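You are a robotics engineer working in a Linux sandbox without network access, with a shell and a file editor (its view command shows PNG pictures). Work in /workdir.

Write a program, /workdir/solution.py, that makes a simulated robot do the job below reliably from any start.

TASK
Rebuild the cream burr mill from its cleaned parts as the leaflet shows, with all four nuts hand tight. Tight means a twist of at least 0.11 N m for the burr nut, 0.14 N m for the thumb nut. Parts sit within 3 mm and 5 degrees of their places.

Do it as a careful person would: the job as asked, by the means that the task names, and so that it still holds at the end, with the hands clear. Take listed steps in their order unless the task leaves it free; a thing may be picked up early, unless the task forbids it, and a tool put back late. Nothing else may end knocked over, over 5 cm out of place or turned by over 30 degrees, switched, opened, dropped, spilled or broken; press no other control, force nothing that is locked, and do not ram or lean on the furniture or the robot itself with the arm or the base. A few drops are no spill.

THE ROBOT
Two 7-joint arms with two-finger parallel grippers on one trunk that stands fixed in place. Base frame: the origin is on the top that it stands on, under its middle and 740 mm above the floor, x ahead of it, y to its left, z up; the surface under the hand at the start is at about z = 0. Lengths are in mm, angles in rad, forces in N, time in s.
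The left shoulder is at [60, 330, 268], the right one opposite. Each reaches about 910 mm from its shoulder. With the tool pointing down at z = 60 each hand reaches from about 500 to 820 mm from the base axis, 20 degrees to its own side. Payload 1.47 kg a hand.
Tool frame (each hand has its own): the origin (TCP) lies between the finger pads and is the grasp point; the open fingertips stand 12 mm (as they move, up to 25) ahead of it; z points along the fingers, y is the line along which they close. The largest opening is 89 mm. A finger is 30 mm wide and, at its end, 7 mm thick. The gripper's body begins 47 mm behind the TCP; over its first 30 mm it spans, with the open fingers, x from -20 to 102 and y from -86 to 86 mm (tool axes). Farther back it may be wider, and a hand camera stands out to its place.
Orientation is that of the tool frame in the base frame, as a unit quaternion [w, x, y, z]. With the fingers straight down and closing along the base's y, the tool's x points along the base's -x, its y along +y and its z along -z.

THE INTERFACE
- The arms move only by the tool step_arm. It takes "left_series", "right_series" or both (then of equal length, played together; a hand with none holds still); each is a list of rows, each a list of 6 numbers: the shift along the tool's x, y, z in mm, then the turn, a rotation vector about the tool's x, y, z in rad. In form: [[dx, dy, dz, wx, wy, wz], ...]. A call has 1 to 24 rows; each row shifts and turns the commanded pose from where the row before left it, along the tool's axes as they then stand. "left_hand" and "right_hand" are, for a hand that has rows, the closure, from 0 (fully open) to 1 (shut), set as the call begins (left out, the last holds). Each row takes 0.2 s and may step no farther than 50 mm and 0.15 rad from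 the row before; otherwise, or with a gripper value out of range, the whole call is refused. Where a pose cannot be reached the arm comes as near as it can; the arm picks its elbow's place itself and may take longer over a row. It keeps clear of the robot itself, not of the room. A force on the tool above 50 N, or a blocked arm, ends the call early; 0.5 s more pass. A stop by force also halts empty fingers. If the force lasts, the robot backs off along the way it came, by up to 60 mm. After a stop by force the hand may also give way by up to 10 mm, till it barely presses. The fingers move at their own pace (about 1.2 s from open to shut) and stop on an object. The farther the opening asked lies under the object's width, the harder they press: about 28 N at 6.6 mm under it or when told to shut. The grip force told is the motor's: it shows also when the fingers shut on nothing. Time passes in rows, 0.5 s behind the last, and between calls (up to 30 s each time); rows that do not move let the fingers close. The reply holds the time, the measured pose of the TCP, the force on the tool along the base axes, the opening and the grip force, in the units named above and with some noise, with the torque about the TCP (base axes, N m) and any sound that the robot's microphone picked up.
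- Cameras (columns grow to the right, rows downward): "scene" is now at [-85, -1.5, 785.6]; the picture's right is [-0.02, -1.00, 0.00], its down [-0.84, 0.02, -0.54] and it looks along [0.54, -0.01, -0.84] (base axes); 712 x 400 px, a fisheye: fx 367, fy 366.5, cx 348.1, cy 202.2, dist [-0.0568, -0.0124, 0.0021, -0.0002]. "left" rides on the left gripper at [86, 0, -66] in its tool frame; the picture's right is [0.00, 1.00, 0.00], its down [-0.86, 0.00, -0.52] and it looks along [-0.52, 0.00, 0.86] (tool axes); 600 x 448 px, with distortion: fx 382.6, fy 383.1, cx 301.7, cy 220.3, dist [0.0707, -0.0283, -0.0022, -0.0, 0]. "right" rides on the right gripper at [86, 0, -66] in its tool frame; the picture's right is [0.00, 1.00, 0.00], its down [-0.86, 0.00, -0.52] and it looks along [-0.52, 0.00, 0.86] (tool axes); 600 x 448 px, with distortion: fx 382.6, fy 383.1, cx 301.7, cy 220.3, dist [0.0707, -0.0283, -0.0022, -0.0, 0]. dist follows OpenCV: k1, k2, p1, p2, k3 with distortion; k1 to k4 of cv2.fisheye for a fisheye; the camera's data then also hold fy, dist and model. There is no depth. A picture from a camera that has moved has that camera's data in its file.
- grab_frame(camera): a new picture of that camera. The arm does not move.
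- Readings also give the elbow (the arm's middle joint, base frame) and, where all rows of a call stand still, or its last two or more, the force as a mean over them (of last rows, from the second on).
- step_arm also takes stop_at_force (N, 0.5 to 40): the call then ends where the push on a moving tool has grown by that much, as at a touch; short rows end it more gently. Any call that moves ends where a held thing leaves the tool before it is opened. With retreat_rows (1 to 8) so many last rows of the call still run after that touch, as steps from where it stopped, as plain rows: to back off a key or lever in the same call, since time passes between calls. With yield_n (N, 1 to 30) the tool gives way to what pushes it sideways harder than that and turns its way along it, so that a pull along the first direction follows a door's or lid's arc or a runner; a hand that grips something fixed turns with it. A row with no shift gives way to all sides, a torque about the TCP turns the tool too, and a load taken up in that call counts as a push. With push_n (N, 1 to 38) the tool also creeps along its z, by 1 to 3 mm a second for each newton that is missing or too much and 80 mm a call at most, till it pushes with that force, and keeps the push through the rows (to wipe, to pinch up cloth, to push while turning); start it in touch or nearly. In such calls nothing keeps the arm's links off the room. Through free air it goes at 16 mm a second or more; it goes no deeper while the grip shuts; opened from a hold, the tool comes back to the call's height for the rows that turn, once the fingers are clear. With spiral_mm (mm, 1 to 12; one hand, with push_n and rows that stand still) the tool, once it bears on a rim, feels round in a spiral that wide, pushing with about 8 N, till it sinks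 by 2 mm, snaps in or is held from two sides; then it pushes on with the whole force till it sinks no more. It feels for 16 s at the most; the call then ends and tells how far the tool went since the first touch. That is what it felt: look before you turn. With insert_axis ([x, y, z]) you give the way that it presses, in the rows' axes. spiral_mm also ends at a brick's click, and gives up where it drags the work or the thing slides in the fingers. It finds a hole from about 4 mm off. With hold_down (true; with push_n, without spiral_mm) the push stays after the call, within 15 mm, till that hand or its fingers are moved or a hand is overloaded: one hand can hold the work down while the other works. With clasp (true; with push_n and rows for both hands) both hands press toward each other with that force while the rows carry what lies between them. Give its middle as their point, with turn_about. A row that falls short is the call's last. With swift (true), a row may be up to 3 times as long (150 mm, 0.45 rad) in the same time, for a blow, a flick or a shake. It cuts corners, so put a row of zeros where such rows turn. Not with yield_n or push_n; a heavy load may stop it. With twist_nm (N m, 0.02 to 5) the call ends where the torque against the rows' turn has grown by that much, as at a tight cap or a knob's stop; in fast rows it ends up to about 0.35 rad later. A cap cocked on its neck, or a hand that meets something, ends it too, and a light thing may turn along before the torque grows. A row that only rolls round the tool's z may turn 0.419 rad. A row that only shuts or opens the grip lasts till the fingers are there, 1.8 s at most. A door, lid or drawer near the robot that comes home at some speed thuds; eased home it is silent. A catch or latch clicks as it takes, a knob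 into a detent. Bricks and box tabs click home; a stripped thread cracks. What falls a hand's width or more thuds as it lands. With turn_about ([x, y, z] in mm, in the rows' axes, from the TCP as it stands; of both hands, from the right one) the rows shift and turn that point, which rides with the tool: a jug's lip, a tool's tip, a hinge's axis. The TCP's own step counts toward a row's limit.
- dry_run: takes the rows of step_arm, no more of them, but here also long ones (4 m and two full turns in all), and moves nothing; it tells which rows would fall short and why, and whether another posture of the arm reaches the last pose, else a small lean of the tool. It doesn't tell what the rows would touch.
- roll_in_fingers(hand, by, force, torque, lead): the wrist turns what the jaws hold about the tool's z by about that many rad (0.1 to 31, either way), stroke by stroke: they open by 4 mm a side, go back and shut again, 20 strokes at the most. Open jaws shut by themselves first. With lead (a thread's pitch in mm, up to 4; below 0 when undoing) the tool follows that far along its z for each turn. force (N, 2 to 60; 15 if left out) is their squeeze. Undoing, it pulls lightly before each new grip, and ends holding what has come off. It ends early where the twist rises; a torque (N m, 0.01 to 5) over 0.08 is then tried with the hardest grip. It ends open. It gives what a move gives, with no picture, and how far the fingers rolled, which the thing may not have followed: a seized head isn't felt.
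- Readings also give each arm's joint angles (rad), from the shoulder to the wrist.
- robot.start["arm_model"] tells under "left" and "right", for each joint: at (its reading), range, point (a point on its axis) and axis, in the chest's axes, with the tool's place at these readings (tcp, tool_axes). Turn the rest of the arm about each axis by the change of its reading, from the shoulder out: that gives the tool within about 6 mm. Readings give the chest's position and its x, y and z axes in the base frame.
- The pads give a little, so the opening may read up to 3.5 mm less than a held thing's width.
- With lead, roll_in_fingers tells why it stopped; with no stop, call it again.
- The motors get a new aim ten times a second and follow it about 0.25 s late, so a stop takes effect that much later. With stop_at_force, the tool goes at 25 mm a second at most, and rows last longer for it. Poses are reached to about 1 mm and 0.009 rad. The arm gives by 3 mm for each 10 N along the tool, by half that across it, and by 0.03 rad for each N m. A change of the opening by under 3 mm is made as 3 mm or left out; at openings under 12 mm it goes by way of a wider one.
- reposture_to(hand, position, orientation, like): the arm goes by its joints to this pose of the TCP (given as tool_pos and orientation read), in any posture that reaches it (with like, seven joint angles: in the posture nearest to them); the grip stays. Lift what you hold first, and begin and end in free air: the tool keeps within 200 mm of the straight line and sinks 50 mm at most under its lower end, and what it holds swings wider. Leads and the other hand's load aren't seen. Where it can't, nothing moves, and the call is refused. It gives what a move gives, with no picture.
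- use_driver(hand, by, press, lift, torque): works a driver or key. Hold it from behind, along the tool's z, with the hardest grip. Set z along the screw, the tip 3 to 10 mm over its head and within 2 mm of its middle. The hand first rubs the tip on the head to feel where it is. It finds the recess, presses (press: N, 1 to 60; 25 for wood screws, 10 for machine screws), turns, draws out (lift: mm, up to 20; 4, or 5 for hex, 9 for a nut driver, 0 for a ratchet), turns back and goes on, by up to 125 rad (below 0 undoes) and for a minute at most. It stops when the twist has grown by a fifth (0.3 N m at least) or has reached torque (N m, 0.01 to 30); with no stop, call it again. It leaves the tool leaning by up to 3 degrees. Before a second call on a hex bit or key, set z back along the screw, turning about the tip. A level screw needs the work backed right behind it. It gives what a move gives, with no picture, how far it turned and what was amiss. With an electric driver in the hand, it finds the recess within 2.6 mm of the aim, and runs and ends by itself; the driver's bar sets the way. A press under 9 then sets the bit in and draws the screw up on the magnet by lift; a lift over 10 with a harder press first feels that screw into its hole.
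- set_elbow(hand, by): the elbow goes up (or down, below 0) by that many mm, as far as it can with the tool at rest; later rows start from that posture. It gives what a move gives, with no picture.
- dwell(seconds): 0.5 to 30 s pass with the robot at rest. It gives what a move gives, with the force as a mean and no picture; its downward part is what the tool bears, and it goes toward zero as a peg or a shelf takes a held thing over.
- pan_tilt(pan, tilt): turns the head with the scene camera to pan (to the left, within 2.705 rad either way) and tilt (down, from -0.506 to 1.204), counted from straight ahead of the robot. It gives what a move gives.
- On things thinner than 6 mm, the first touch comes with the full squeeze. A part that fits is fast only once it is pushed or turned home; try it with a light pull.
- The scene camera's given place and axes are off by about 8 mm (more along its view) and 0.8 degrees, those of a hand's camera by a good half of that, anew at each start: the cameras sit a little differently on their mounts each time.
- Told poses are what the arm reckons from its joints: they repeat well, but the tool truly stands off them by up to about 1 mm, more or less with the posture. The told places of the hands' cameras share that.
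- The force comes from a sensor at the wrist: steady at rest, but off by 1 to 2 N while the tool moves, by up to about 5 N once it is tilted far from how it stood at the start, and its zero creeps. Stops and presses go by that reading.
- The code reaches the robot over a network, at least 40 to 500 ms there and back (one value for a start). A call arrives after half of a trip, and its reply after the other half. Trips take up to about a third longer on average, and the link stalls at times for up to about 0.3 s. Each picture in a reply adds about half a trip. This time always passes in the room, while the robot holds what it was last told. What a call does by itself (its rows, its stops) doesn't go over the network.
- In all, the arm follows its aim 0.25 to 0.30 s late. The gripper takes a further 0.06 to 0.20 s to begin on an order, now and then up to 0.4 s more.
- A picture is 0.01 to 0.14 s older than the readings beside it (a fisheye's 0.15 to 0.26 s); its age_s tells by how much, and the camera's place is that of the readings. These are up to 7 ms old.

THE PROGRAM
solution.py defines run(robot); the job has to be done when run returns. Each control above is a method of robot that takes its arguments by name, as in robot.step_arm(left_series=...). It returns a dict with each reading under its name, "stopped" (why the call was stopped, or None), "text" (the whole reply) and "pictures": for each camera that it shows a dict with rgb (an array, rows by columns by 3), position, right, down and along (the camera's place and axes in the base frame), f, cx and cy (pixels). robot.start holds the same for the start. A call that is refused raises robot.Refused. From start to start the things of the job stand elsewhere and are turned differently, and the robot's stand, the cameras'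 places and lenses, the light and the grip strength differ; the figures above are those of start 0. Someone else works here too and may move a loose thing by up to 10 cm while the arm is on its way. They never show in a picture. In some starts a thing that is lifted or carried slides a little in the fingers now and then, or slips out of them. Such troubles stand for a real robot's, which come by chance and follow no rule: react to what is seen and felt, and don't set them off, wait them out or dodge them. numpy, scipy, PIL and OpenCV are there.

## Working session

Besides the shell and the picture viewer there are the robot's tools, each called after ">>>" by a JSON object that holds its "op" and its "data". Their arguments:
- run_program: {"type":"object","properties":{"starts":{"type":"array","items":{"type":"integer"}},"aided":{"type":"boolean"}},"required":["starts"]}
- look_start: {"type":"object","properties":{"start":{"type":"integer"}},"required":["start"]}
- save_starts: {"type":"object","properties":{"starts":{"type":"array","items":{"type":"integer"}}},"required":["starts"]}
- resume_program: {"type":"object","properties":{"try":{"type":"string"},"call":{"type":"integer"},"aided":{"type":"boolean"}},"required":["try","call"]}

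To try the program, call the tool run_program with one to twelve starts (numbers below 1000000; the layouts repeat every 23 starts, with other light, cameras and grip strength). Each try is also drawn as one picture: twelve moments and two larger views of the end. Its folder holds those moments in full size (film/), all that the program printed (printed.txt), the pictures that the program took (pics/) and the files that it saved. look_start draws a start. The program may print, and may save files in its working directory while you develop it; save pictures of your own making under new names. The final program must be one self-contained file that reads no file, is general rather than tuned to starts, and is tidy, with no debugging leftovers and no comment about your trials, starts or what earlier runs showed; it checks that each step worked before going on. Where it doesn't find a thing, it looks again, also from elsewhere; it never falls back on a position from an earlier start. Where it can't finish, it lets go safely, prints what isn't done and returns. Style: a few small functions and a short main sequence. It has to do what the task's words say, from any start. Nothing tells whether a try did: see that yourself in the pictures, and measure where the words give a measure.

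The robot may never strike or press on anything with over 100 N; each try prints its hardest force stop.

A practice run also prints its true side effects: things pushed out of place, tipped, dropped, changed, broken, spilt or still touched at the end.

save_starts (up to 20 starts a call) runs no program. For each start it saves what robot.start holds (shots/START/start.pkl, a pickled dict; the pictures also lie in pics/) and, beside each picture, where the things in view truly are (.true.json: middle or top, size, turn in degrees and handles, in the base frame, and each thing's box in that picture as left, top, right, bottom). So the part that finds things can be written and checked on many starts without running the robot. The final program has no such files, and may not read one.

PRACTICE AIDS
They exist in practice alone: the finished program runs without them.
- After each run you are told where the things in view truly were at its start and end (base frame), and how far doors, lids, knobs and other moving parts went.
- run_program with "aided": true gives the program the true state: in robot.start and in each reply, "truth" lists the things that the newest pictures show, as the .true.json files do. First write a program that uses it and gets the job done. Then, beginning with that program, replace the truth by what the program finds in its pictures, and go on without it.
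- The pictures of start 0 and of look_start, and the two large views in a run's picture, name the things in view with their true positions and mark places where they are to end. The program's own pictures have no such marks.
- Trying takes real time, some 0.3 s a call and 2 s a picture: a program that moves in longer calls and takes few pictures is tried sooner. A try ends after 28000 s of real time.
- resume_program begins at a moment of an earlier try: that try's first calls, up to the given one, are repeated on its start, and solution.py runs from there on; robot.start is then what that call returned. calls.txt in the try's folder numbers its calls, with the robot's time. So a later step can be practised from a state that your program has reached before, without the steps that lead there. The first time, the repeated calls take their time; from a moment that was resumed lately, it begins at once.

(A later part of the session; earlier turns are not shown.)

```bash
cd /workdir; cat src/a_*.py src/b_*.py src/c_*.py
```

```text
"""Rebuilds the burr mill from its parts, in the leaflet's order.

Lengths are in mm, angles in rad, forces in N.  The mill's own frame has its
origin on the table under the shaft, and its front (cup and chute) toward -y.
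"""
from collections import Counter
from contextlib import contextmanager, suppress
from copy import copy
from dataclasses import dataclass, field, replace
from functools import cached_property, lru_cache

import cv2
import numpy as np
from scipy.ndimage import map_coordinates
from scipy.optimize import least_squares, linear_sum_assignment
from scipy.spatial import ConvexHull
from scipy.spatial.distance import cdist
from scipy.spatial.transform import Rotation

PI = np.pi
UP = np.array([0.0, 0.0, 1.0])
HANDS = ("left", "right")


class Trouble(Exception):
    """A step did not work; the caller may try it another way."""


class Blocked(Trouble):
    """The arm did not get where it was to go."""


class Misjudged(Trouble):
    """From close by, a part is seen to stand otherwise than was thought."""


class Refusal(Blocked):
    """The robot did not take a call."""


def wrap(angle):
    return (angle + PI) % (2 * PI) - PI


def unit(v):
    return v / (np.linalg.norm(v, axis=-1, keepdims=True) + 1e-12)


def turn(axis, angle):
    """Rotation matrices about the x (0), y (1) or z (2) axis."""
    i, j = (axis + 1) % 3, (axis + 2) % 3
    m = np.zeros(np.shape(angle) + (3, 3))
    m[..., axis, axis] = 1
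    m[..., i, i] = m[..., j, j] = np.cos(angle)
    m[..., j, i] = np.sin(angle)
    m[..., i, j] = -np.sin(angle)
    return m


def apply(m, v):
    return (m @ np.asarray(v, float)[..., None])[..., 0]


def downward(yaw, pitch=0.0):
    """Tool axes with the fingers down and the camera on the side opposite to yaw."""
    return turn(2, yaw) @ turn(1, -pitch) @ np.diag([-1.0, 1.0, -1.0])


# ---------------------------------------------------------------- the arms' geometry
# Given for the right arm with all joints at zero, from its shoulder; the left one is its mirror image.

SHOULDER = {"left": np.array([60.0, 330.0, 268.0]), "right": np.array([60.0, -330.0, 268.0])}
MIRROR = {"left": np.array([1.0, -1.0, 1.0]), "right": np.ones(3)}
ELBOW, WRIST, TCP = np.array([[52.5, 0, 293], [-25, 0, 635.5], [-101, 0, 882.3]])
JOINT_AT = [np.zeros(3)] * 3 + [ELBOW, WRIST, WRIST, TCP]
TOOL_AXES = np.diag([-1.0, -1.0, 1.0])
LOWEST = np.array([-3.054, -2.024, -3.054, -0.052, -3.054, -1.658, -3.054])
HIGHEST = np.array([3.054, 2.059, 3.054, 3.159, 3.054, 3.106, 3.054])
LINK_CAPSULES = [  # link, one end, other end, radius
    (0, (0, 0, -250), (0, 0, -10), 49), (1, (0, 30, 0), (0, 60, 0), 47),
    (2, (0, 76, -8), (0, 76, 122), 48), (2, (0, 35, 122), (0, -8, 122), 48), (2, (0, 0, 155), (0, 0, 190), 46),
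    (3, (15, 15, 220), (52, 30, 293), 46), (3, (52, -5, 293), (52, -70, 293), 45),
    (4, (30, -75, 320), (-25, -75, 385), 42), (4, (-25, -35, 385), (-25, 0, 385), 44),
    (4, (-25, 0, 420), (-25, 0, 500), 44), (5, (-25, -20, 530), (-25, -55, 570), 34),
    (5, (-25, -55, 605), (-25, -55, 640), 36), (6, (-25, -20, 635), (-25, 45, 635), 39),
    (6, (-63, 0, 642), (-101, 0, 630), 41), (6, (-101, 0, 660), (-101, 0, 720), 42)]
HAND_CAPSULES = [  # in the tool frame: body, motor box, camera and its stalk
    ((3, 18, -130), (3, 18, -66), 36), ((3, -18, -130), (3, -18, -66), 36), ((-42, 0, -104), (-42, 0, -84), 22),
    ((45, 0, -114), (70, 0, -94), 13), ((93, 0, -75), (93, 0, -75), 23)]
POST_CAPSULES = [((0, 0, 10), (0, 0, 25), 53), ((-35, 0, 62), (35, 0, 62), 30), ((5, 0, 110), (-170, 0, 730), 22),
                 ((-150, 0, 790), (-150, 0, 790), 110)] + [((-98, y, 92), (64, y, 92), 14) for y in (-18, 0, 18)]


def beads(a, b, radius):
    """A capsule as a row of balls (x, y, z, radius)."""
    count = int(np.ceil(np.linalg.norm(np.subtract(a, b)) / (0.85 * radius))) + 1
    return np.c_[np.linspace(a, b, count), np.full(count, radius)]


FLANGES = [(x + 50 * np.cos(a), y + 50 * np.sin(a), 2, 16) for x, y, _ in SHOULDER.values() for a in np.arange(20) * PI / 10]
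FIXED = np.vstack([beads(*c) for c in POST_CAPSULES] + [FLANGES])
EYE, EYE_TILT = np.array([86.0, 0.0, -66.0]), 0.543  # the hand camera in the tool frame


def fingertip(gap):
    """How far the fingertips stand ahead of the TCP at this opening."""
    return np.sqrt(55.0 ** 2 - (gap / 2 - 9) ** 2) - 31.0


def body(gap, load=None):
    """The arm as balls: their link, their place with all joints at zero, and their radius."""
    tip, hand = fingertip(gap), [beads(*c) for c in HAND_CAPSULES]
    for side in (-1, 1):
        hand += [beads((x, side * (gap / 2 + 5), tip - 9), (x, side * (gap / 2 + 8), -20), 10) for x in (-8, 8)]
        hand.append(beads((0, side * (gap / 2 + 15), -35), (0, side * (gap / 2 + 24), -60), 20))
    hand = np.vstack(hand + ([] if load is None else [load]))
    hand[:, :3] = TCP + hand[:, :3] @ TOOL_AXES
    balls = np.vstack([np.insert(beads(*c[1:]), 0, c[0], 1) for c in LINK_CAPSULES] + [np.insert(hand, 0, 7, 1)])
    return balls[:, 0].astype(int), balls[:, 1:4], balls[:, 4]


def berth(gap):
    """Balls round the hand, with all joints at zero, that the robot itself keeps off its arms' bases and shoulders."""
    half = np.array([(106, 18, -86, 21), (-42, 10, -101, 39), (0, 43 + 0.31 * gap, -55, 37),
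                     (-3, 5 + gap / 2, 7, 30), (8, 21, -172, 54)])
    balls = np.vstack([half, half * (1, -1, 1, 1)])
    return np.full(len(balls), 7), TCP + balls[:, :3] @ TOOL_AXES, balls[:, 3]


def link_frames(q):
    """Rotation and shift of links 0 to 7 for the postures q (n by 7)."""
    rot, shift = [np.tile(np.eye(3), (len(q), 1, 1))], [np.zeros((len(q), 3))]
    for i, point in enumerate(JOINT_AT):
        rot.append(rot[-1] @ turn(2 - i % 2, q[:, i]))
        shift.append(shift[-1] + apply(rot[-2] - rot[-1], point))
    return np.stack(rot, 1), np.stack(shift, 1)


def place_balls(hand, q, links, points):
    rot, shift = link_frames(q)
    return (apply(rot[:, links], points) + shift[:, links]) * MIRROR[hand] + SHOULDER[hand]


def tool_pose(hand, q):
    rot, shift = (x[0, 7] for x in link_frames(q[None]))
    m = MIRROR[hand]
    return (rot @ TCP + shift) * m + SHOULDER[hand], rot @ TOOL_AXES * np.outer(m, m)


SWINGS = np.r_[0, np.outer([0.05, 0.1, 0.17, 0.25, 0.35, 0.5, 0.7], [1, -1]).ravel()]


def postures(hand, position, axes):
    """Joint angles (poses, ways, 7) for tool poses; nan where a way has no solution.

    The spare freedom is the wrist's swing out of the arm's upright plane; with it fixed the rest is closed form.
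    """
    m = MIRROR[hand]
    p = ((position - SHOULDER[hand]) * m).reshape(-1, 1, 3)
    r7 = (axes * np.outer(m, m) @ TOOL_AXES).reshape(-1, 1, 3, 3)
    across = apply(np.swapaxes(r7, -1, -2), np.cross(UP, p))
    q7 = wrap(np.arctan2(across[..., 0], across[..., 1]) + SWINGS)
    r6 = r7 @ turn(2, -q7)
    wrist = p + apply(r6, WRIST - TCP)
    fore = WRIST - ELBOW
    a, b, u = np.linalg.norm(ELBOW), np.linalg.norm(fore), unit(wrist)
    ways = []
    with np.errstate(invalid="ignore", divide="ignore"):
        q4 = np.arccos(ELBOW @ fore / a / b) + np.arccos(((wrist ** 2).sum(-1) - a * a - b * b) / (2 * a * b))
        bend = turn(1, q4)
        w = unit(ELBOW + apply(bend, fore))
        cos_fore, cos_pin = (bend[..., 2] * w).sum(-1), (r6[..., 1] * u).sum(-1)
        n, pin = unit(bend[..., 2] - cos_fore[..., None] * w), unit(r6[..., 1] - cos_pin[..., None] * u)
        swivel = np.arccos(-cos_fore * cos_pin / np.sqrt((1 - cos_fore ** 2) * (1 - cos_pin ** 2)))[..., None]
        for side in (1, -1):
            v = np.cos(swivel) * pin + side * np.sin(swivel) * np.cross(u, pin)
            r3 = np.stack([u, v, np.cross(u, v)], -1) @ np.stack([w, n, np.cross(w, n)], -2)
            rest = np.swapaxes(r3 @ bend, -1, -2) @ r6
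            q5 = np.arctan2(-rest[..., 0, 1], rest[..., 1, 1])
            q6 = wrap(np.arctan2(-rest[..., 2, 0], rest[..., 2, 2]) - 0.7) + 0.7
            q3 = np.arctan2(r3[..., 2, 1], -r3[..., 2, 0])
            for q3 in (wrap(2 * q3) / 2, wrap(wrap(2 * q3) / 2 + PI)):
                r2 = r3 @ turn(2, -q3)
                q1, q2 = np.arctan2(-r2[..., 0, 1], r2[..., 1, 1]), np.arctan2(-r2[..., 2, 0], r2[..., 2, 2])
                ways.append(np.stack([q1, q2, q3, q4, q5, q6, q7], -1))
    return np.concatenate(ways, 1)


def joint_room(q):
    """The least distance of any joint from its stops."""
    return np.nan_to_num(np.minimum(q - LOWEST, HIGHEST - q).min(-1), nan=-1.0)


def wrist_out(q):
    """How far the wrist stands from the base's axis."""
    rot, shift = link_frames(np.nan_to_num(q.reshape(-1, 7)))
    return np.linalg.norm((rot[:, 4] @ WRIST + shift[:, 4])[:, :2], axis=1).reshape(q.shape[:-1])


def ordinary(q):
    """Whether postures have the elbow up and the wrist bent the usual way; in others the robot picks its own."""
    return ((joint_room(q) > 0.05) & (np.abs(q[..., 2]) < 0.9) & (np.abs(q[..., 4]) < 0.8)
            & (q[..., 1] > -1.2) & (q[..., 5] > 0.25) & (wrist_out(q) > 100))


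# ---------------------------------------------------------------- the parts and their places

CIRCLE = turn(2, np.arange(36) * PI / 18)[:, :, 0]
LYING = np.roll(np.eye(3), 1, 0)  # axes of a prism that runs along x, with its outline given in y and z


def strung(starts, ends, spacing):
    """Evenly spaced points along a row of lines, and the lines' direction at each."""
    reach = np.r_[0, np.cumsum(np.linalg.norm(ends - starts, axis=1))]
    marks = np.arange(spacing / 2, reach[-1], spacing)
    line = np.searchsorted(reach, marks) - 1
    along = unit(ends - starts)[line]
    return starts[line] + (marks - reach[line])[:, None] * along, along


class Prism:
    """The hull of circles round some corners, drawn up from low to high.

    Its radius, and that of a hole through it, may be given as a pair: at the foot and at the top.
    """

    def __init__(self, radius, low, high, hole=0.0, corners=((0, 0),), axes=np.eye(3)):
        self.heights, self.holes, self.axes = np.array([low, high]), np.broadcast_to(hole, 2), axes
        self.radius, self.centres, self.middle = radius, np.array(corners), np.r_[np.mean(corners, 0), 0]
        rims = [(np.insert(np.array(corners, float), 2, z, 1)[:, None] + r * CIRCLE).reshape(-1, 3)
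                for r, z in zip(np.broadcast_to(radius, 2), self.heights)]
        self.foot, self.top = (rim[ConvexHull(rims[0][:, :2]).vertices] @ axes.T for rim in rims)
        self.corners = np.vstack([self.foot, self.top])
        along = unit(np.roll(self.foot, -1, 0) - self.foot)
        self.sharp = (along * np.roll(along, 1, 0)).sum(1) < 0.95
        self.normals = np.vstack([unit(np.cross(along, self.top - self.foot)), -axes[:, 2], axes[:, 2]])
        self.offsets = (self.corners @ self.normals.T).max(0)
        bores = [(self.middle + z * UP + r * CIRCLE) @ axes.T for r, z in zip(self.holes, self.heights) if r]
        self.rims = [self.foot, self.top] + bores * (3 if 3 < max(self.holes) < 5 else 1)  # a dark bore shows best of all

    def placed(self, place, axes):
        """A copy that is turned to these axes and then shifted."""
        x, y, z = place @ axes @ self.axes
        return Prism(self.radius, *(self.heights + z), self.holes, self.centres + (x, y), axes @ self.axes)

    def edges(self, eye, spacing):
        """Points and directions of its rims, of its sharp sides and of those that the eye's rays graze."""
        facing = (self.normals @ eye > self.offsets)[:-2]
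        sides = self.sharp | (facing != np.roll(facing, 1))
        return strung(np.vstack(self.rims + [self.foot[sides]]),
                      np.vstack([np.roll(rim, -1, 0) for rim in self.rims] + [self.top[sides]]), spacing)

    def hides(self, points, eye, skin=0.25):
        rays = eye - points
        toward = rays @ self.normals.T + 1e-9
        meet = (self.offsets - skin - points @ self.normals.T) / toward
        enter, leave = np.where(toward < 0, meet, 0).max(1, initial=0), np.where(toward > 0, meet, 1).min(1, initial=1)
        ends = (points + np.stack([enter, leave])[..., None] * rays) @ self.axes - self.middle
        in_hole = np.hypot(ends[..., 0], ends[..., 1]) < np.interp(ends[..., 2], self.heights, self.holes) + skin
        return (enter < leave) & ~in_hole.all(0)


def slab(half_x, near, far, low, high, corner=0.0):
    return Prism(corner, low, high, 0, [(x * (half_x - corner), y) for x in (-1, 1) for y in (near + corner, far - corner)])


@dataclass(frozen=True, eq=False)
class Kind:
    """A part's shape, and where the fingers take it: how far apart, and with their tips how high over its foot."""
    name: str
    radius: float
    height: float
    prisms: list
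    colour: tuple = ()  # its blueness, greenness and brightness against the table's
    width: float = 0.0
    tips: float = 0.0
    alike: int = 24  # the number of its turns that are as good as each other
    fallen: "Thing" = None  # for a part on its side: the part itself, in this kind's frame

    @property
    def proper(self):
        return self.fallen.kind if self.fallen else self


STUD_ANGLES = np.radians([90, 210, 330])
STUDS = [(44 * np.cos(a), 44 * np.sin(a)) for a in STUD_ANGLES]
MILL = Kind("mill", 62, 171, [
    slab(61.9, -130.3, 63.9, 0, 12.4, 16.7), slab(55.9, -55.9, 57.9, 12.4, 124.6, 14.2),
    Prism(30.3, 124.6, 140.3, 27.7), Prism(4, 124.6, 171), *(Prism(3, 124.6, 158, 0, [at]) for at in STUDS),
    Prism(31, 12.4, 17.8, 28.5, [(0, -94.2)])], width=60.6, tips=129, alike=1)
LEAFLET = Kind("leaflet", 210, 265, [Prism(0, -210, 210, 0, [(-96, 0), (97, 0), (57, 265)], LYING)], alike=1)
CUP = Kind("dosing cup", 27, 52, [Prism(27, 0, 52, (0, 24.1))], (-0.22, 0, 0.08), 54, 40)
CHUTE = Kind("chute", 27, 34, [
    slab(16, 19.2, 23.2, 0, 34),
    Prism(0, -11, 11, 0, [(-22.8, 0), (-4, 0), (19.2, 10), (19.2, 32), (1.2, 28), (-22.8, 12)], LYING)],
    (-0.96, -0.36, -0.47), 22, 12, alike=1)
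SWEEPER = Kind("sweeper wheel", 24.5, 14, [Prism(24.5, 0, 2.8), Prism(8.9, 2.8, 14, 4.2)], (-0.26, 0, 0.19), 17.5, 8.5)
CONE = Kind("cone burr", 16, 20, [Prism((16.2, 10.3), 0, 20, 4.3)], (-0.09, 0, -0.32), 32, 1.8)
BURR_NUT = Kind("burr nut", 10.5, 17, [Prism(10.5, 0, 14.3, (4.2, 0)), Prism((10.5, 9.1), 14.3, 17)], (-0.83, -0.31, -0.43), 20.7, 6)
SPACER = Kind("spacer", 7, 16, [Prism(6.8, 0, 16, 4.2)], (-0.62, 0.11, -0.3), 13, 5)
CARRIER = Kind("burr carrier", 53, 16, [
    Prism(33.7, 0, 5.7, 20), Prism(29, 5.7, 16, 24.6), *(Prism(9.2, 0, 5.7, 3.5, [at]) for at in STUDS)],
    (-0.09, 0, -0.62), 58, 7.5, alike=3)
THUMB_NUT = Kind("thumb nut", 11, 25, [Prism(7.8, 0, 13.5, 2), Prism(10.8, 13.5, 25, 2)], (-0.18, 0, 0.1), 22, 17)
RING_BURR = Kind("ring burr", 24.5, 22, [Prism(24.4, 0, 22, (17.5, 21))], (-0.05, 0, -0.39), 49, 14.5)
TUBE = Kind("bean tube", 29, 70, [Prism(29, 0, 10.5, 26), Prism(29, 10.5, 70, 26)], (-0.14, 0, -0.42), 57.5, 40)
STOPPER = Kind("stopper", 29, 30, [
    Prism(24.5, 0, 8.7), Prism(29.2, 8.7, 15), Prism((29.2, 28.1), 15, 16), Prism(10, 16, 28.2), Prism((10, 7.9), 28.2, 30)],
    (-0.47, -0.04, -0.5), 20, 19)


def block(middle, yaw, half, top, corner=0.0):
    """Something that stands on the table: a rectangle with round corners, up to a height."""
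    return [*middle[:2], yaw, half[0] - corner, half[1] - corner, corner, top]


@dataclass(eq=False)
class Thing:
    """A thing in the room; its place is the middle of its foot."""
    kind: Kind
    place: np.ndarray
    axes: np.ndarray = field(default_factory=lambda: np.eye(3))

    @property
    def yaw(self):
        return np.arctan2(self.axes[1, 0], self.axes[0, 0])

    @property
    def tilt(self):
        return np.arccos(min(self.axes[2, 2], 1))

    @property
    def middle(self):
        return self.at((0, 0, self.kind.height / 2))

    def moved(self, by):
        """A copy, shifted along and turned about its own axes."""
        return Thing(self.kind, self.at(by[:3]), self.axes @ Rotation.from_rotvec(by[3:]).as_matrix())

    def turned(self, angle):
        return self.moved((0, 0, 0, 0, 0, angle))

    def at(self, points):
        return self.place + np.asarray(points, float) @ self.axes.T

    def hides(self, points, eye):
        """Whether it stands between these points and the eye."""
        points, eye = (points - self.place) @ self.axes, (eye - self.place) @ self.axes
        return np.any([prism.hides(points, eye) for prism in self.kind.prisms], 0)

    def edges(self, eye, fineness=1.0):
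        """Points and directions, in its own frame, of the edges that show from the eye."""
        spacing = fineness * (1.5 + self.kind.radius / 25)
        edges = [prism.edges((eye - self.place) @ self.axes, spacing) for prism in self.kind.prisms]
        points, along = (np.vstack(x) for x in zip(*edges))
        shown = ~self.hides(self.at(points), eye)
        return points[shown], along[shown]

    def blocks(self):
        if self.kind is MILL:
            return [block(self.at((0, -33, 0)), self.yaw, (62, 97), 18, 16),
                    block(self.at((0, -3, 0)), self.yaw, (56, 61), 125, 14), block(self.place, 0, (47, 47), 171, 47)]
        if self.kind is LEAFLET:
            return [block(self.at((0, (y + 97) / 2, 0)), self.yaw, (210, (97 - y) / 2), min(265, 1.75 * (y + 112)))
                    for y in range(-96, 50, 16)]
        radius = self.kind.radius
        return [block(self.place, 0, (radius, radius), self.place[2] + self.kind.height, radius)]


def at_rest(kind, tilt, spin=0.0, width=None):
    """A part as it lies when it has been spun about its axis and then tipped over toward -y; angles in degrees."""
    axes = turn(0, np.radians(tilt)) @ turn(2, np.radians(spin))
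    corners = np.vstack([prism.corners for prism in kind.prisms]) @ axes.T
    size = np.ptp(corners, axis=0)
    place = -corners.min(0) - size * (0.5, 0.5, 0)
    return Kind(kind.name, np.hypot(*(corners + place).T[:2]).max(), size[2],
                [prism.placed(place, axes) for prism in kind.prisms], kind.colour, width or size[0],
                max(size[2] / 2 - 15, 0.5), kind.alike if tilt == 180 else 1 + (kind is SPACER), Thing(kind, place, axes))


FALLEN = [*(at_rest(kind, 90) for kind in (CUP, BURR_NUT, SPACER, THUMB_NUT, RING_BURR, TUBE)),
          *(at_rest(kind, 180) for kind in (CUP, SWEEPER, CONE, BURR_NUT, THUMB_NUT, RING_BURR, TUBE, STOPPER)),
          at_rest(CONE, 116), at_rest(THUMB_NUT, 77), at_rest(STOPPER, 148), *(at_rest(CHUTE, 90, a, 46) for a in (83, -83)),
          *(at_rest(CHUTE, tilt, 180, 22) for tilt in (90, 198, 213))]


def stances(kind):
    return [kind] + [stance for stance in FALLEN if stance.proper is kind]


def blocks_of(things):
    return [b for thing in things for b in thing.blocks()]


def apart(a, b):
    return np.linalg.norm((a.place - b.place)[:2])


@dataclass(frozen=True)
class Hold:
    """How the tool stands on a part: its turn about the part's axis, the part's offset along its x, and its lean."""
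    yaw: float = 0.0
    offset: float = 0.0
    pitch: float = 0.0
    turns: tuple = tuple(np.arange(24) * PI / 12)  # of the part in its seat, that leave room for the fingers
    width: float = 0.0  # this and the tips' height where they are not those of the part's kind
    tips: float = 0.0
    spare: float = 0.0  # by which the part may prove wider between the fingers

    def gap(self, kind):
        return self.width or kind.width

    def grip(self, kind):
        """The part in the tool's frame."""
        axes, sine = downward(self.yaw, self.pitch).T, np.sin(self.pitch)
        between_tips = np.array([self.offset, 0, fingertip(self.gap(kind))])
        return Thing(kind, between_tips - axes[:, 2] * ((self.tips or kind.tips) + 15 * abs(sine) - self.offset * sine), axes)


def tool_for(thing, grip):
    """The tool's position and axes with which a gripped part stands as this thing does."""
    axes = thing.axes @ grip.axes.T
    return thing.place - axes @ grip.place, axes


def shifted(yaw, offset, turns):
    """The two holds that close across a direction, with the fingers shifted along it."""
    return Hold(yaw, offset, 0.0, turns), Hold(yaw + PI, -offset, 0.0, turns)


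@dataclass(frozen=True, eq=False)
class Step:
    """A part's seat in the mill's frame, and the holds with which it can be put there."""
    kind: Kind
    seat: tuple
    entry: float  # the height of its foot where it meets what guides it
    holds: tuple = (Hold(),)
    twist: float = 0.0  # that a nut needs to be tight, in N m
    lead: float = 0.0  # of a nut's thread
    thread: float = 0.0  # how far a nut has to be screwed down
    guide: Kind = None  # for a wide, close fit: the part that it slides into or over
    press: tuple = ()  # for a push fit: the fingers' gap to press it home, and the height over its foot where they bear

    @property
    def rest(self):
        """The height of its foot where it sinks no more without being turned."""
        return self.seat[2] + self.thread

    def seated(self, mill):
        return Thing(self.kind, mill.at(self.seat), mill.axes)


THIRDS = (0.0, 2 * PI / 3, -2 * PI / 3)
STEPS = [
    Step(CUP, (0, -94.2, 14.0), 18, (Hold(PI / 2, turns=(0.0, -0.15, 0.15, -0.3, 0.3)),)),
    Step(CHUTE, (0, -79.6, 76.5), 102, (Hold(PI / 2, -3.5, 0.0, (0.0,)), Hold(-PI / 2, 3.5, -0.15, (0.0,)))),
    Step(SWEEPER, (0, 0, 124.6), 171),
    Step(CONE, (0, 0, 138.6), 171),
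    Step(BURR_NUT, (0, 0, 158.6), 171, twist=0.11, lead=1.25, thread=7.9),
    *(Step(SPACER, (*stud, 124.6), 158, shifted(angle, 5.5, (0.0, -0.25, 0.25))) for stud, angle in zip(STUDS, STUD_ANGLES)),
    Step(CARRIER, (0, 0, 140.6), 158, shifted(PI / 2, 3.0, THIRDS)),
    *(Step(THUMB_NUT, (*stud, 146.6), 158, twist=0.14, lead=0.8, thread=3.0) for stud in STUDS),
    Step(RING_BURR, (0, 0, 146.6), 176, shifted(PI / 2, 7.5, THIRDS), guide=CARRIER),
    Step(TUBE, (0, 0, 156.6), 176, guide=RING_BURR, press=(51, 70)),
    Step(STOPPER, (0, 0, 218.6), 227, guide=TUBE, press=(30, 16))]
```

```bash
cd /workdir; cat src/e_*.py src/f_*.py src/j_*.py
```

```text
# ---------------------------------------------------------------- the room and the ways through it

BASES = [block(shoulder, 0, (radius, radius), top, radius)
         for shoulder in SHOULDER.values() for radius, top in ((63, 66), (49, 315))]


def block_distance(points, blocks):
    x, y, yaw, half_x, half_y, corner, top = np.array(blocks, float).reshape(-1, 7).T
    dx, dy = points[..., 0, None] - x, points[..., 1, None] - y
    along = np.abs(dx * np.cos(yaw) + dy * np.sin(yaw)) - half_x
    across = np.abs(dy * np.cos(yaw) - dx * np.sin(yaw)) - half_y
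    beside = np.hypot(np.maximum(along, 0), np.maximum(across, 0)) - corner
    return np.hypot(np.maximum(beside, 0), np.maximum(points[..., 2, None] - top, 0)).min(-1, initial=1e3)


def ball_distance(points, balls):
    return (cdist(points.reshape(-1, 3), balls[:, :3]) - balls[:, 3]).min(1).reshape(points.shape[:-1])


class Room:
    """The table, with a wall on each side where no floor shows.  Beside it all below TALL counts as taken."""
    TALL = 300.0

    def __init__(self, pictures):
        middle, self.yaw, self.half, floor = find_table(pictures)
        self.middle = np.r_[middle, 0]
        self.unknown = 270.0  # things up to this height may stand anywhere until they have been found
        bases, floor = self.local(np.array(list(SHOULDER.values()))), self.local(floor)
        self.low, self.high = (
            sign * np.where((sign * floor > self.half + 500).sum(0) > 100, self.half + 400,
                            np.maximum(self.half - 10, (sign * bases).max(0) + 215)) for sign in (-1, 1))

    def local(self, points):
        return ((points - self.middle) @ turn(2, self.yaw))[..., :2]

    def inside_edge(self, points):
        return (self.half - np.abs(self.local(points))).min(-1)

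    def inside_walls(self, points):
        return np.minimum(self.local(points) - self.low, self.high - self.local(points)).min(-1)


@dataclass
class Space:
    """Tells how far an arm in given postures keeps from the room, the things in it and the robot."""
    hand: str
    gap: float
    load: list
    room: Room
    other_arm: np.ndarray
    blocks: list
    arm_blocks: list = field(default_factory=list)  # these only the arm has to avoid, not the hand

    @cached_property
    def shape(self):
        return body(self.gap, self.load)

    def clearance(self, q, hand_low=False):
        if len(q) > 80:
            return np.r_[self.clearance(q[:80], hand_low), self.clearance(q[80:], hand_low)]
        links, points, radius = self.shape
        balls = place_balls(self.hand, q, links, points)
        out, links, radius = balls[:, links >= 2], links[links >= 2], radius[links >= 2]
        height = out[..., 2]
        gaps = [self.room.inside_walls(out), ball_distance(out, self.other_arm) - 5, ball_distance(out, FIXED),
                block_distance(out, self.blocks),
                np.where(links < 7, block_distance(out, self.arm_blocks), 1e3),
                np.where(np.isin(links, (5, 6)), block_distance(out, BASES) - 20, 1e3),
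                np.where(links > 2, np.maximum(self.room.inside_edge(out) + 90, height - Room.TALL), 1e3),
                np.where((links == 2) | (links == 7) & hand_low, 1e3, height - self.room.unknown)]
        return np.min([(np.min(gaps, 0) - radius).min(1), self.self_clearance(balls), self.berth_clearance(q)], 0)

    def berth_clearance(self, q):
        links, points, radius = berth(self.gap)
        balls = place_balls(self.hand, q, links, points)
        return (np.minimum(block_distance(balls, BASES), ball_distance(balls, self.other_arm) + 5) - radius).min(1)

    def self_clearance(self, balls):
        links, _, radius = self.shape
        apart = links[:, None] - links[None]
        i, j = np.nonzero((apart >= 4) | (apart == 3) & (links[:, None] == 7))
        return (np.linalg.norm(balls[:, i] - balls[:, j], axis=-1) - radius[i] - radius[j]).min(1) + 8

    def is_free(self, a, b, margin):
        """Whether the straight way between two postures keeps the margin; near its ends, as much as they do."""
        length = joint_distance(a, b)
        for count in (7, 3 + int(length / 0.04)):
            steps = np.linspace(0, 1, count)
            way = a + steps[:, None] * (b - a)
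            clear = np.minimum(self.clearance(way), wrist_out(way) - 50)
            needed = np.minimum(clear[0] + 60 * length * steps, clear[-1] + 60 * length * (1 - steps)) - 3
            if (clear < np.minimum(needed, margin)).any():
                return False
        return True

    def detours(self, start, goal, rng, tilt, margin):
        """Free postures to go by, the nearest first; without tilt the hand points as it does at the ends."""
        via = start + rng.random((600, 1)) * (goal - start)
        via[::3, 0], via[1::3, 0] = start[0], goal[0]
        shift = rng.normal(size=(600, 3)) * rng.uniform(0.1, 1.0, (600, 1)) * (0.4, 1.0, 1.0)
        via[:, [0, 1, 3]] += shift
        via[:, 5] -= shift[:, 1] + shift[:, 2]
        via += tilt * (0.5 * rng.normal(size=via.shape) * (1, 1, 0.3, 1, 0.3, 1, 1)
                       + rng.random((600, 1)) * (REST - via) * (0, 1, 1, 1, 1, 1, 0))
        via = via[ordinary(via)]
        via = rng.permutation(via[self.clearance(via) > margin + 5])[:120]
        return via[np.argsort(joint_distance(start, via) + joint_distance(via, goal))]

    def route(self, start, goal, rng, margin=25.0):
        """Postures from start to goal with free straight ways between them."""
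        if self.is_free(start, goal, margin):
            return [start, goal]
        trees = [[start]], [[goal]]
        for tilt in (0.0, 0.0, 0.3, 0.6, 1.0, 1.0, 1.0):
            for q in self.detours(start, goal, rng, tilt, margin):
                ways = []
                for tree in trees:
                    tried = tree[:1] + sorted(tree[1:], key=lambda way: joint_distance(way[-1], q))[:2]
                    ways.append(next((way for way in tried if self.is_free(way[-1], q, margin)), None))
                    if ways[-1]:
                        tree.append(ways[-1] + [q])
                if all(ways):
                    return self.shortened(ways[0] + [q] + ways[1][::-1], margin)
        raise Blocked("no free way for the arm")

    def shortened(self, path, margin):
        if len(path) < 3:
            return path
        far = next(k for k in range(len(path) - 1, 0, -1) if k == 1 or self.is_free(path[0], path[k], margin))
        return path[:1] + self.shortened(path[far:], margin)


REST = np.array([0.0, -0.45, 0.0, 1.1, 0.0, 0.6, 0.0])  # raised over its base, out of the other arm's way


def joint_distance(a, b):
    return np.linalg.norm((a - b) * (1.0, 1.0, 0.8, 0.8, 0.5, 0.5, 0.2), axis=-1)


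# ---------------------------------------------------------------- the robot

FAR = np.array([1e3, 0.0, 0.0])


class Bot:
    """The robot's controls, its newest readings and what is known of the things round it."""

    def __init__(self, robot):
        self.robot, self.now, self.rng = robot, dict(robot.start), np.random.default_rng(0)
        self.mount = {hand: np.zeros(6) for hand in HANDS}
        self.grips = dict.fromkeys(HANDS)  # what each hand holds, in its tool frame
        self.shunned = {hand: [] for hand in HANDS}  # postures from which a hand did not get to its work
        self.room = self.leaflet = self.mill = None
        self.last_seen = None  # where the part in work last stood on the table
        self.upset = set()  # the kinds of parts that may have fallen over
        self.at_seat = False  # whether it may have been left on the mill
        self.loose, self.done = [], []  # the parts on the table, and the steps whose parts are on the mill

    @property
    def mounted(self):
        return [step.seated(self.mill) for step in self.done]

    @property
    def things(self):
        return [thing for thing in (self.leaflet, self.mill) if thing] + self.mounted + self.loose

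    def held(self, hand):
        (position, axes), grip = self.pose(hand), self.grips[hand]
        return Thing(grip.kind, position + axes @ grip.place, axes @ grip.axes)

    def holds(self, hand, thing):
        """Notes that the hand has this thing where it now stands."""
        position, axes = self.pose(hand)
        self.grips[hand] = Thing(thing.kind, (thing.place - position) @ axes, axes.T @ thing.axes)

    def call(self, control, **arguments):
        try:
            reply = getattr(self.robot, control)(**arguments)
        except self.robot.Refused as refusal:
            raise Refusal(f"{control} was refused: {refusal}") from None
        if control != "dry_run":
            self.now.update(reply)
        return reply

    def look(self, camera):
        data = self.call("grab_frame", camera=camera)["pictures"][camera]
        if camera not in HANDS:
            return Picture(data, np.zeros(6))
        robot = np.vstack([self.balls(camera, 6), self.balls(other_hand(camera)), FIXED])
        return HandPicture(data, self.mount[camera], camera, fingers(*self.pose(camera), self.gap(camera)), robot)

    def balls(self, hand, last_link=7, posture=None):
        links, points, radius = body(self.gap(hand))
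        q = self.joints(hand) if posture is None else posture
        return np.c_[place_balls(hand, q[None], links, points)[0], radius][links <= last_link]

    def pose(self, hand):
        w, x, y, z = self.now[f"{hand}_orientation"]
        return np.array(self.now[f"{hand}_tool_pos"]), Rotation.from_quat([x, y, z, w]).as_matrix()

    def joints(self, hand):
        return np.array(self.now[f"{hand}_joint angles"])

    def gap(self, hand):
        return self.now[f"{hand}_finger_gap"]

    def follow(self, hand, poses, **options):
        """Moves the tool through poses, a row for each; returns why it stopped early, if it did."""
        poses = [self.pose(hand)] + poses
        rows = [np.r_[(b - a) @ axes, Rotation.from_matrix(axes.T @ then).as_rotvec()].tolist()
                for (a, axes), (b, then) in zip(poses, poses[1:])]
        for first in range(0, len(rows), 24):
            stopped = self.call("step_arm", **{f"{hand}_series": rows[first:first + 24]}, **options)["stopped"]
            if stopped:
                return stopped
        return None

    def slide(self, hand, position, axes=None, step=20.0, **options):
        """Moves the tool along a straight line, by steps of this length at most."""
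        here, now = self.pose(hand)
        spin = np.zeros(3) if axes is None else Rotation.from_matrix(now.T @ axes).as_rotvec()
        count = int(np.ceil(max(np.linalg.norm(position - here) / step, np.linalg.norm(spin) / 0.12, 1)))
        return self.follow(hand, [(here + share * (position - here), now @ Rotation.from_rotvec(share * spin).as_matrix())
                                  for share in np.arange(1, count + 1) / count], **options)

    def settle(self, hand, position, axes):
        """Brings the tool to a pose through what should be free air."""
        for _ in range(2):
            if self.slide(hand, position, axes, step=10, stop_at_force=6):
                raise Blocked("the hand met something")
            miss = np.linalg.norm(self.pose(hand)[0] - position)
            if miss < 0.9:
                return
        if miss > 2.5:
            raise Blocked("the hand does not get there")

    def grip(self, hand, gap):
        if abs(gap - self.gap(hand)) > 1:
            self.call("step_arm", **{f"{hand}_series": [[0.0] * 6], f"{hand}_hand": float(np.clip(1 - gap / 89, 0, 1))})

    def space(self, hand, gap=None, touching=(), work=None):
        """The room for one arm; its hand may come close to the things that it is to be touching.

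        With a point to work at, the other arm is taken to be parked for that.
        """
        other, grip = other_hand(hand), self.grips[hand]
        load = grip and [[*grip.middle, np.hypot(grip.kind.radius, grip.kind.height / 2)]]
        others = [thing for thing in self.things if all(apart(thing, t) > 1 for t in touching)]
        return Space(hand, self.gap(hand) if gap is None else gap, load, self.room,
                     self.balls(other, posture=None if work is None else self.rest(other, work)),
                     blocks_of(others), blocks_of(touching))

    def rest(self, hand, work):
        """A posture raised over the arm's base; with work close to that, one with its shoulder turned away."""
        to_middle, to_work = ((point - SHOULDER[hand]) * MIRROR[hand] for point in (self.room.middle, work))
        if np.hypot(*to_work[:2]) < 300:
            for angle in wrap(np.arctan2(to_work[1], to_work[0]) + np.array([1.3, 0.9, 1.7, 0.5, 2.1, 0.1, 2.5, -0.3])):
                q = np.r_[angle, REST[1:]]
                if abs(angle) < 2.2 and self.room.inside_walls(tool_pose(hand, q)[0]) > 110:
                    return q
        return np.r_[np.arctan2(to_middle[1], to_middle[0]), REST[1:]]

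    def reposture(self, hand, q):
        position, axes = tool_pose(hand, q)
        return self.call("reposture_to", hand=hand, position=position.tolist(), like=q.tolist(),
                         orientation=np.roll(Rotation.from_matrix(axes).as_quat(), 1).tolist())["stopped"]

    def glide(self, hand, goal):
        """Goes slowly to a posture near by; the robot keeps the tool's way but picks the elbow's itself."""
        start = self.joints(hand)
        (a, now), (b, then) = tool_pose(hand, start), tool_pose(hand, goal)
        count = int(max(np.linalg.norm(b - a) / 18, Rotation.from_matrix(now.T @ then).magnitude() / 0.1)) + 1
        return self.follow(hand, [tool_pose(hand, q) for q in np.linspace(start, goal, count + 1)[1:]])

    def stretch(self, hand, q):
        """One stretch of a way: briskly with an empty hand, slowly with a part in it."""
        carrying = self.grips[hand] is not None
        stopped = carrying and self.glide(hand, q)
        if not stopped and (not carrying or joint_distance(self.joints(hand), q) > 0.2):
            try:
                stopped = self.reposture(hand, q)
            except Refusal:
                stopped = self.glide(hand, q)
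        if stopped or joint_distance(self.joints(hand), q) > 0.9:
            raise Blocked(f"the arm did not keep to its way ({stopped})")

    def travel(self, hand, goal):
        """Takes the arm to a posture, in stretches so short that it keeps to the planned way."""
        path = self.space(hand).route(self.joints(hand), goal, self.rng)
        for a, b in zip(path, path[1:]):
            for q in np.linspace(a, b, int(joint_distance(a, b) / (0.3 if self.grips[hand] else 0.7)) + 2)[1:]:
                self.stretch(hand, q)

    def park(self, hand, work=FAR):
        if joint_distance(self.joints(hand), self.rest(hand, work)) > 0.25:
            self.travel(hand, self.rest(hand, work))


def other_hand(hand):
    return HANDS[hand == "left"]


def best_posture(space, positions, axes, near, shunned, margin, extra=0.0):
    """Picks among ways to go through a few poses (options by poses): its cost, its index and the first posture."""
    options, poses = positions.shape[:2]
    axes = np.broadcast_to(axes, (options, poses, 3, 3))
    q = postures(space.hand, positions, axes).reshape(options, poses, -1, 7).swapaxes(1, 2)
    stops = joint_room(q).min(-1)
    usable = ordinary(q).all(-1) & (np.nan_to_num(np.abs(np.diff(q, axis=2)), nan=9).max((2, 3), initial=0) < 0.9)
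    for posture in shunned:
        usable &= np.linalg.norm((q[:, :, 0] - posture) * (1, 2, 0, 2, 0, 2, 0.5), axis=-1) > 0.45
    odd = np.abs(q[..., 2]).max(-1) + np.abs(q[..., 4]).max(-1)
    cost = odd + 0.25 * joint_distance(q[:, :, 0], near) + 2 * np.maximum(0.3 - stops, 0)
    cost += 3 * np.maximum(0.85 - q[..., 3], 0).max(-1) + np.reshape(extra, (-1, 1))
    order = np.argsort(np.where(usable, cost, np.inf), axis=None)[:usable.sum()]
    best = (np.inf, None, None)
    for batch in np.split(order, np.arange(100, len(order), 100)):
        option, way = np.unravel_index(batch, cost.shape)
        if not len(batch) or cost[option[0], way[0]] > best[0]:
            break
        clear = space.clearance(q[option, way].reshape(-1, 7), hand_low=True).reshape(-1, poses).min(1)
        total = np.where(clear >= margin, cost[option, way] + 0.06 * np.maximum(margin + 22 - clear, 0), np.inf)
        k = np.argmin(total)
        if total[k] < best[0]:
            best = (total[k], option[k], q[option[k], way[k], 0])
    return best


# ---------------------------------------------------------------- choosing hand, hold and way

MARGINS = (6.0, 0.0, -6.0)  # of room round the arm: the wider ones are tried first
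BACK_OFF = 70.0  # how far from a part on the table the hand begins its straight approach


@dataclass
class Reach:
    """A way to get a hand over a thing: its cost, the thing turned as it suits, and the posture to come by."""
    cost: float
    hand: str = None
    hold: Hold = None
    thing: Thing = None
    posture: np.ndarray = None


def opening(width):
    return min(width + 18, 89)


def best_reach(bot, hand, hold, things, rise, space, margin, extra=0.0):
    grip = hold.grip(things[0].kind) if hold else bot.grips[hand]
    positions, axes = (np.array(x) for x in zip(*(tool_for(thing, grip) for thing in things)))
    back = -BACK_OFF * axes[:, :, 2] if rise is None else rise * UP
    line = np.stack([positions + share * back for share in (1.0, 0.5, 0.0)], 1)
    failed = [q for q in bot.shunned[hand] if np.linalg.norm((tool_pose(hand, q)[0] - things[0].place)[:2]) < 100]
    cost, k, posture = best_posture(space, line, axes[:, None], bot.joints(hand), failed, margin + 7 * len(failed), extra)
    return Reach(cost) if k is None else Reach(cost, hand, hold, things[k], posture)


def reach_table(bot, hand, hold, part, margin, turns=None):
    """For taking a part from the table, or setting it down there."""
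    turns = np.arange(part.kind.alike) * 2 * PI / part.kind.alike if turns is None else turns
    space = bot.space(hand, opening(hold.gap(part.kind) if hold else bot.gap(hand)), [part], part.place)
    return best_reach(bot, hand, hold, [part.turned(a) for a in turns], None, space, margin)


def safe_height(bot):
    """A height at which a part's foot passes over the mill and all that is on it."""
    return 20 + max(thing.place[2] + thing.kind.height for thing in [bot.mill] + bot.mounted)


def reach_seat(bot, hand, hold, step, margin):
    seats = [step.seated(bot.mill).turned(a) for a in hold.turns]
    space = bot.space(hand, step.kind.width + 8, [bot.mill] + bot.mounted, seats[0].place)
    askew = 2 * np.abs(hold.turns) * (np.ptp(hold.turns) < 1)
    rise = max(safe_height(bot) - step.seat[2], step.kind.height - step.kind.tips + 25)
    return best_reach(bot, hand, hold, seats, rise, space, margin, askew)


def leaning_holds(kind):
    """Holds for a part that is only to be moved on the table; the chute and what lies may also be taken by their ends."""
    pitches, chute = (0.0, -0.3, 0.3, -0.55, 0.55, -0.8, -1.0), kind.proper is CHUTE
    yaws, tips = (0.0,) if kind.alike == 24 else (PI / 2, -PI / 2), 1.5 * (kind in (SPACER, BURR_NUT))
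    lying = kind.fallen and abs(kind.fallen.tilt - PI / 2) < 0.3
    length = kind.proper.height if lying else 46 * (kind is CHUTE)
    return ([Hold(yaw, 8 * np.sign(pitch) * (not chute), pitch, tips=tips, spare=10 * chute) for pitch in pitches for yaw in yaws]
            + [Hold(yaw, 8 * np.sign(pitch), pitch, width=length, tips=1) for pitch in pitches[1:5] for yaw in (0, PI) if length])


def free_spots(bot, part):
    """Places on the table with room for the part, those on its way to the mill first."""
    spots = level_grid(bot.room.middle, 800, 40).reshape(-1, 3)
    feet = [(0, 0), *(shoulder[:2] for shoulder in SHOULDER.values())]
    room = np.min([block_distance(spots, blocks_of(bot.things)), block_distance(spots, bot.mill.blocks()) - 55,
                   cdist(spots[:, :2], feet).min(1) - 170, bot.room.inside_edge(spots) - 40], 0) - part.kind.radius
    way = np.linalg.norm(spots - part.place, axis=1) + 0.3 * np.linalg.norm(spots - bot.mill.place, axis=1)
    return spots[room > 25][np.argsort((way - 3 * np.minimum(room, 70))[room > 25])]


def relay(bot, takes, hold, hand=None):
    """One of these ways to take a part, and where to set it down so that a hand then gets it with this hold."""
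    for take in takes[:4]:
        kind, then = take.thing.kind, hand or take.hand
        spots = [spot for spot in free_spots(bot, take.thing)
                 if all(230 < np.linalg.norm((spot - SHOULDER[h])[:2]) < 700 for h in (take.hand, then))]
        for spot in spots[:30]:
            for yaw in bot.rng.permutation(np.arange(max(8 // kind.alike, 1)) * PI / 4):
                there = Thing(kind, spot, turn(2, yaw))
                leave = reach_table(bot, take.hand, take.hold, there, 14.0)
                if leave.cost < 2.5 and reach_table(bot, then, hold, there, 14.0).cost < 2.5:
                    return take, leave
    return None


def ranked(reaches):
    return sorted((reach for reach in reaches if reach.hand), key=lambda reach: reach.cost + 1.5 * abs(reach.hold.pitch))


def cheapest(reaches):
    """The best of the reaches that are found with the widest margin; reaches is a function of that."""
    return next(filter(None, (ranked(reaches(margin)) for margin in MARGINS)), [])


def required(way):
    if not way:
        raise Trouble("no hand gets at it")
    return way


def best_of(reaches):
    return required(reaches)[0]


def seat_reaches(bot, step):
    return cheapest(lambda margin: [reach_seat(bot, hand, hold, step, margin) for hand in HANDS for hold in step.holds])


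def table_reaches(bot, part, holds):
    return cheapest(lambda margin: [reach_table(bot, hand, hold, part, margin) for hand in HANDS for hold in holds])


def plan(bot, part, step):
    """How to take the part, and where to: its seat, or a spot on the table if no hand can take it straight there."""
    seats = seat_reaches(bot, step)
    for margin in MARGINS if seats else ():
        direct = [(reach_table(bot, seat.hand, seat.hold, part, margin), seat) for seat in seats]
        if any(take.hand for take, _ in direct):
            return min(direct, key=lambda pair: pair[0].cost + pair[1].cost)
        takes = ranked(reach_table(bot, hand, hold, part, margin) for hand in HANDS for hold in leaning_holds(part.kind))
        if way := relay(bot, takes, seats[0].hold, seats[0].hand):
            return way
    bot.shunned = {hand: [] for hand in HANDS}
    raise Trouble("no hand gets at it")


MILL_HOLDS = [hold for angle in STUD_ANGLES for hold in shifted(angle, 5.0, (0.0,))]  # by its ring, between the studs


def crowding(mill):
    """How much too close the mill's seats stand to an arm's base; in front of the mill the hand needs most room."""
    seats, bases = mill.at([step.seat for step in STEPS]), np.array(list(SHOULDER.values()))
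    return (np.where(seats[:, 2] < 100, 175, 150) - cdist(seats[:, :2], bases[:, :2]).min(1)).max()


def distance_from(mill, things):
    foot = MILL.prisms[0].foot
    return block_distance(mill.at(strung(foot, np.roll(foot, -1, 0), 5)[0]), blocks_of(things)).min()


def roomier_place(bot):
    """The mill, shifted by a little so that it is less crowded; if it can be, where no part is in its way."""
    places = [bot.mill.moved(np.r_[38 * way, 0, 0, 0]) for way in CIRCLE]
    places = [mill for mill in places if distance_from(mill, [bot.leaflet]) > 25 and np.linalg.norm(mill.place) > 200]
    return min(places, key=lambda mill: crowding(mill) + 8 * (distance_from(mill, bot.loose) < 20), default=bot.mill)
```

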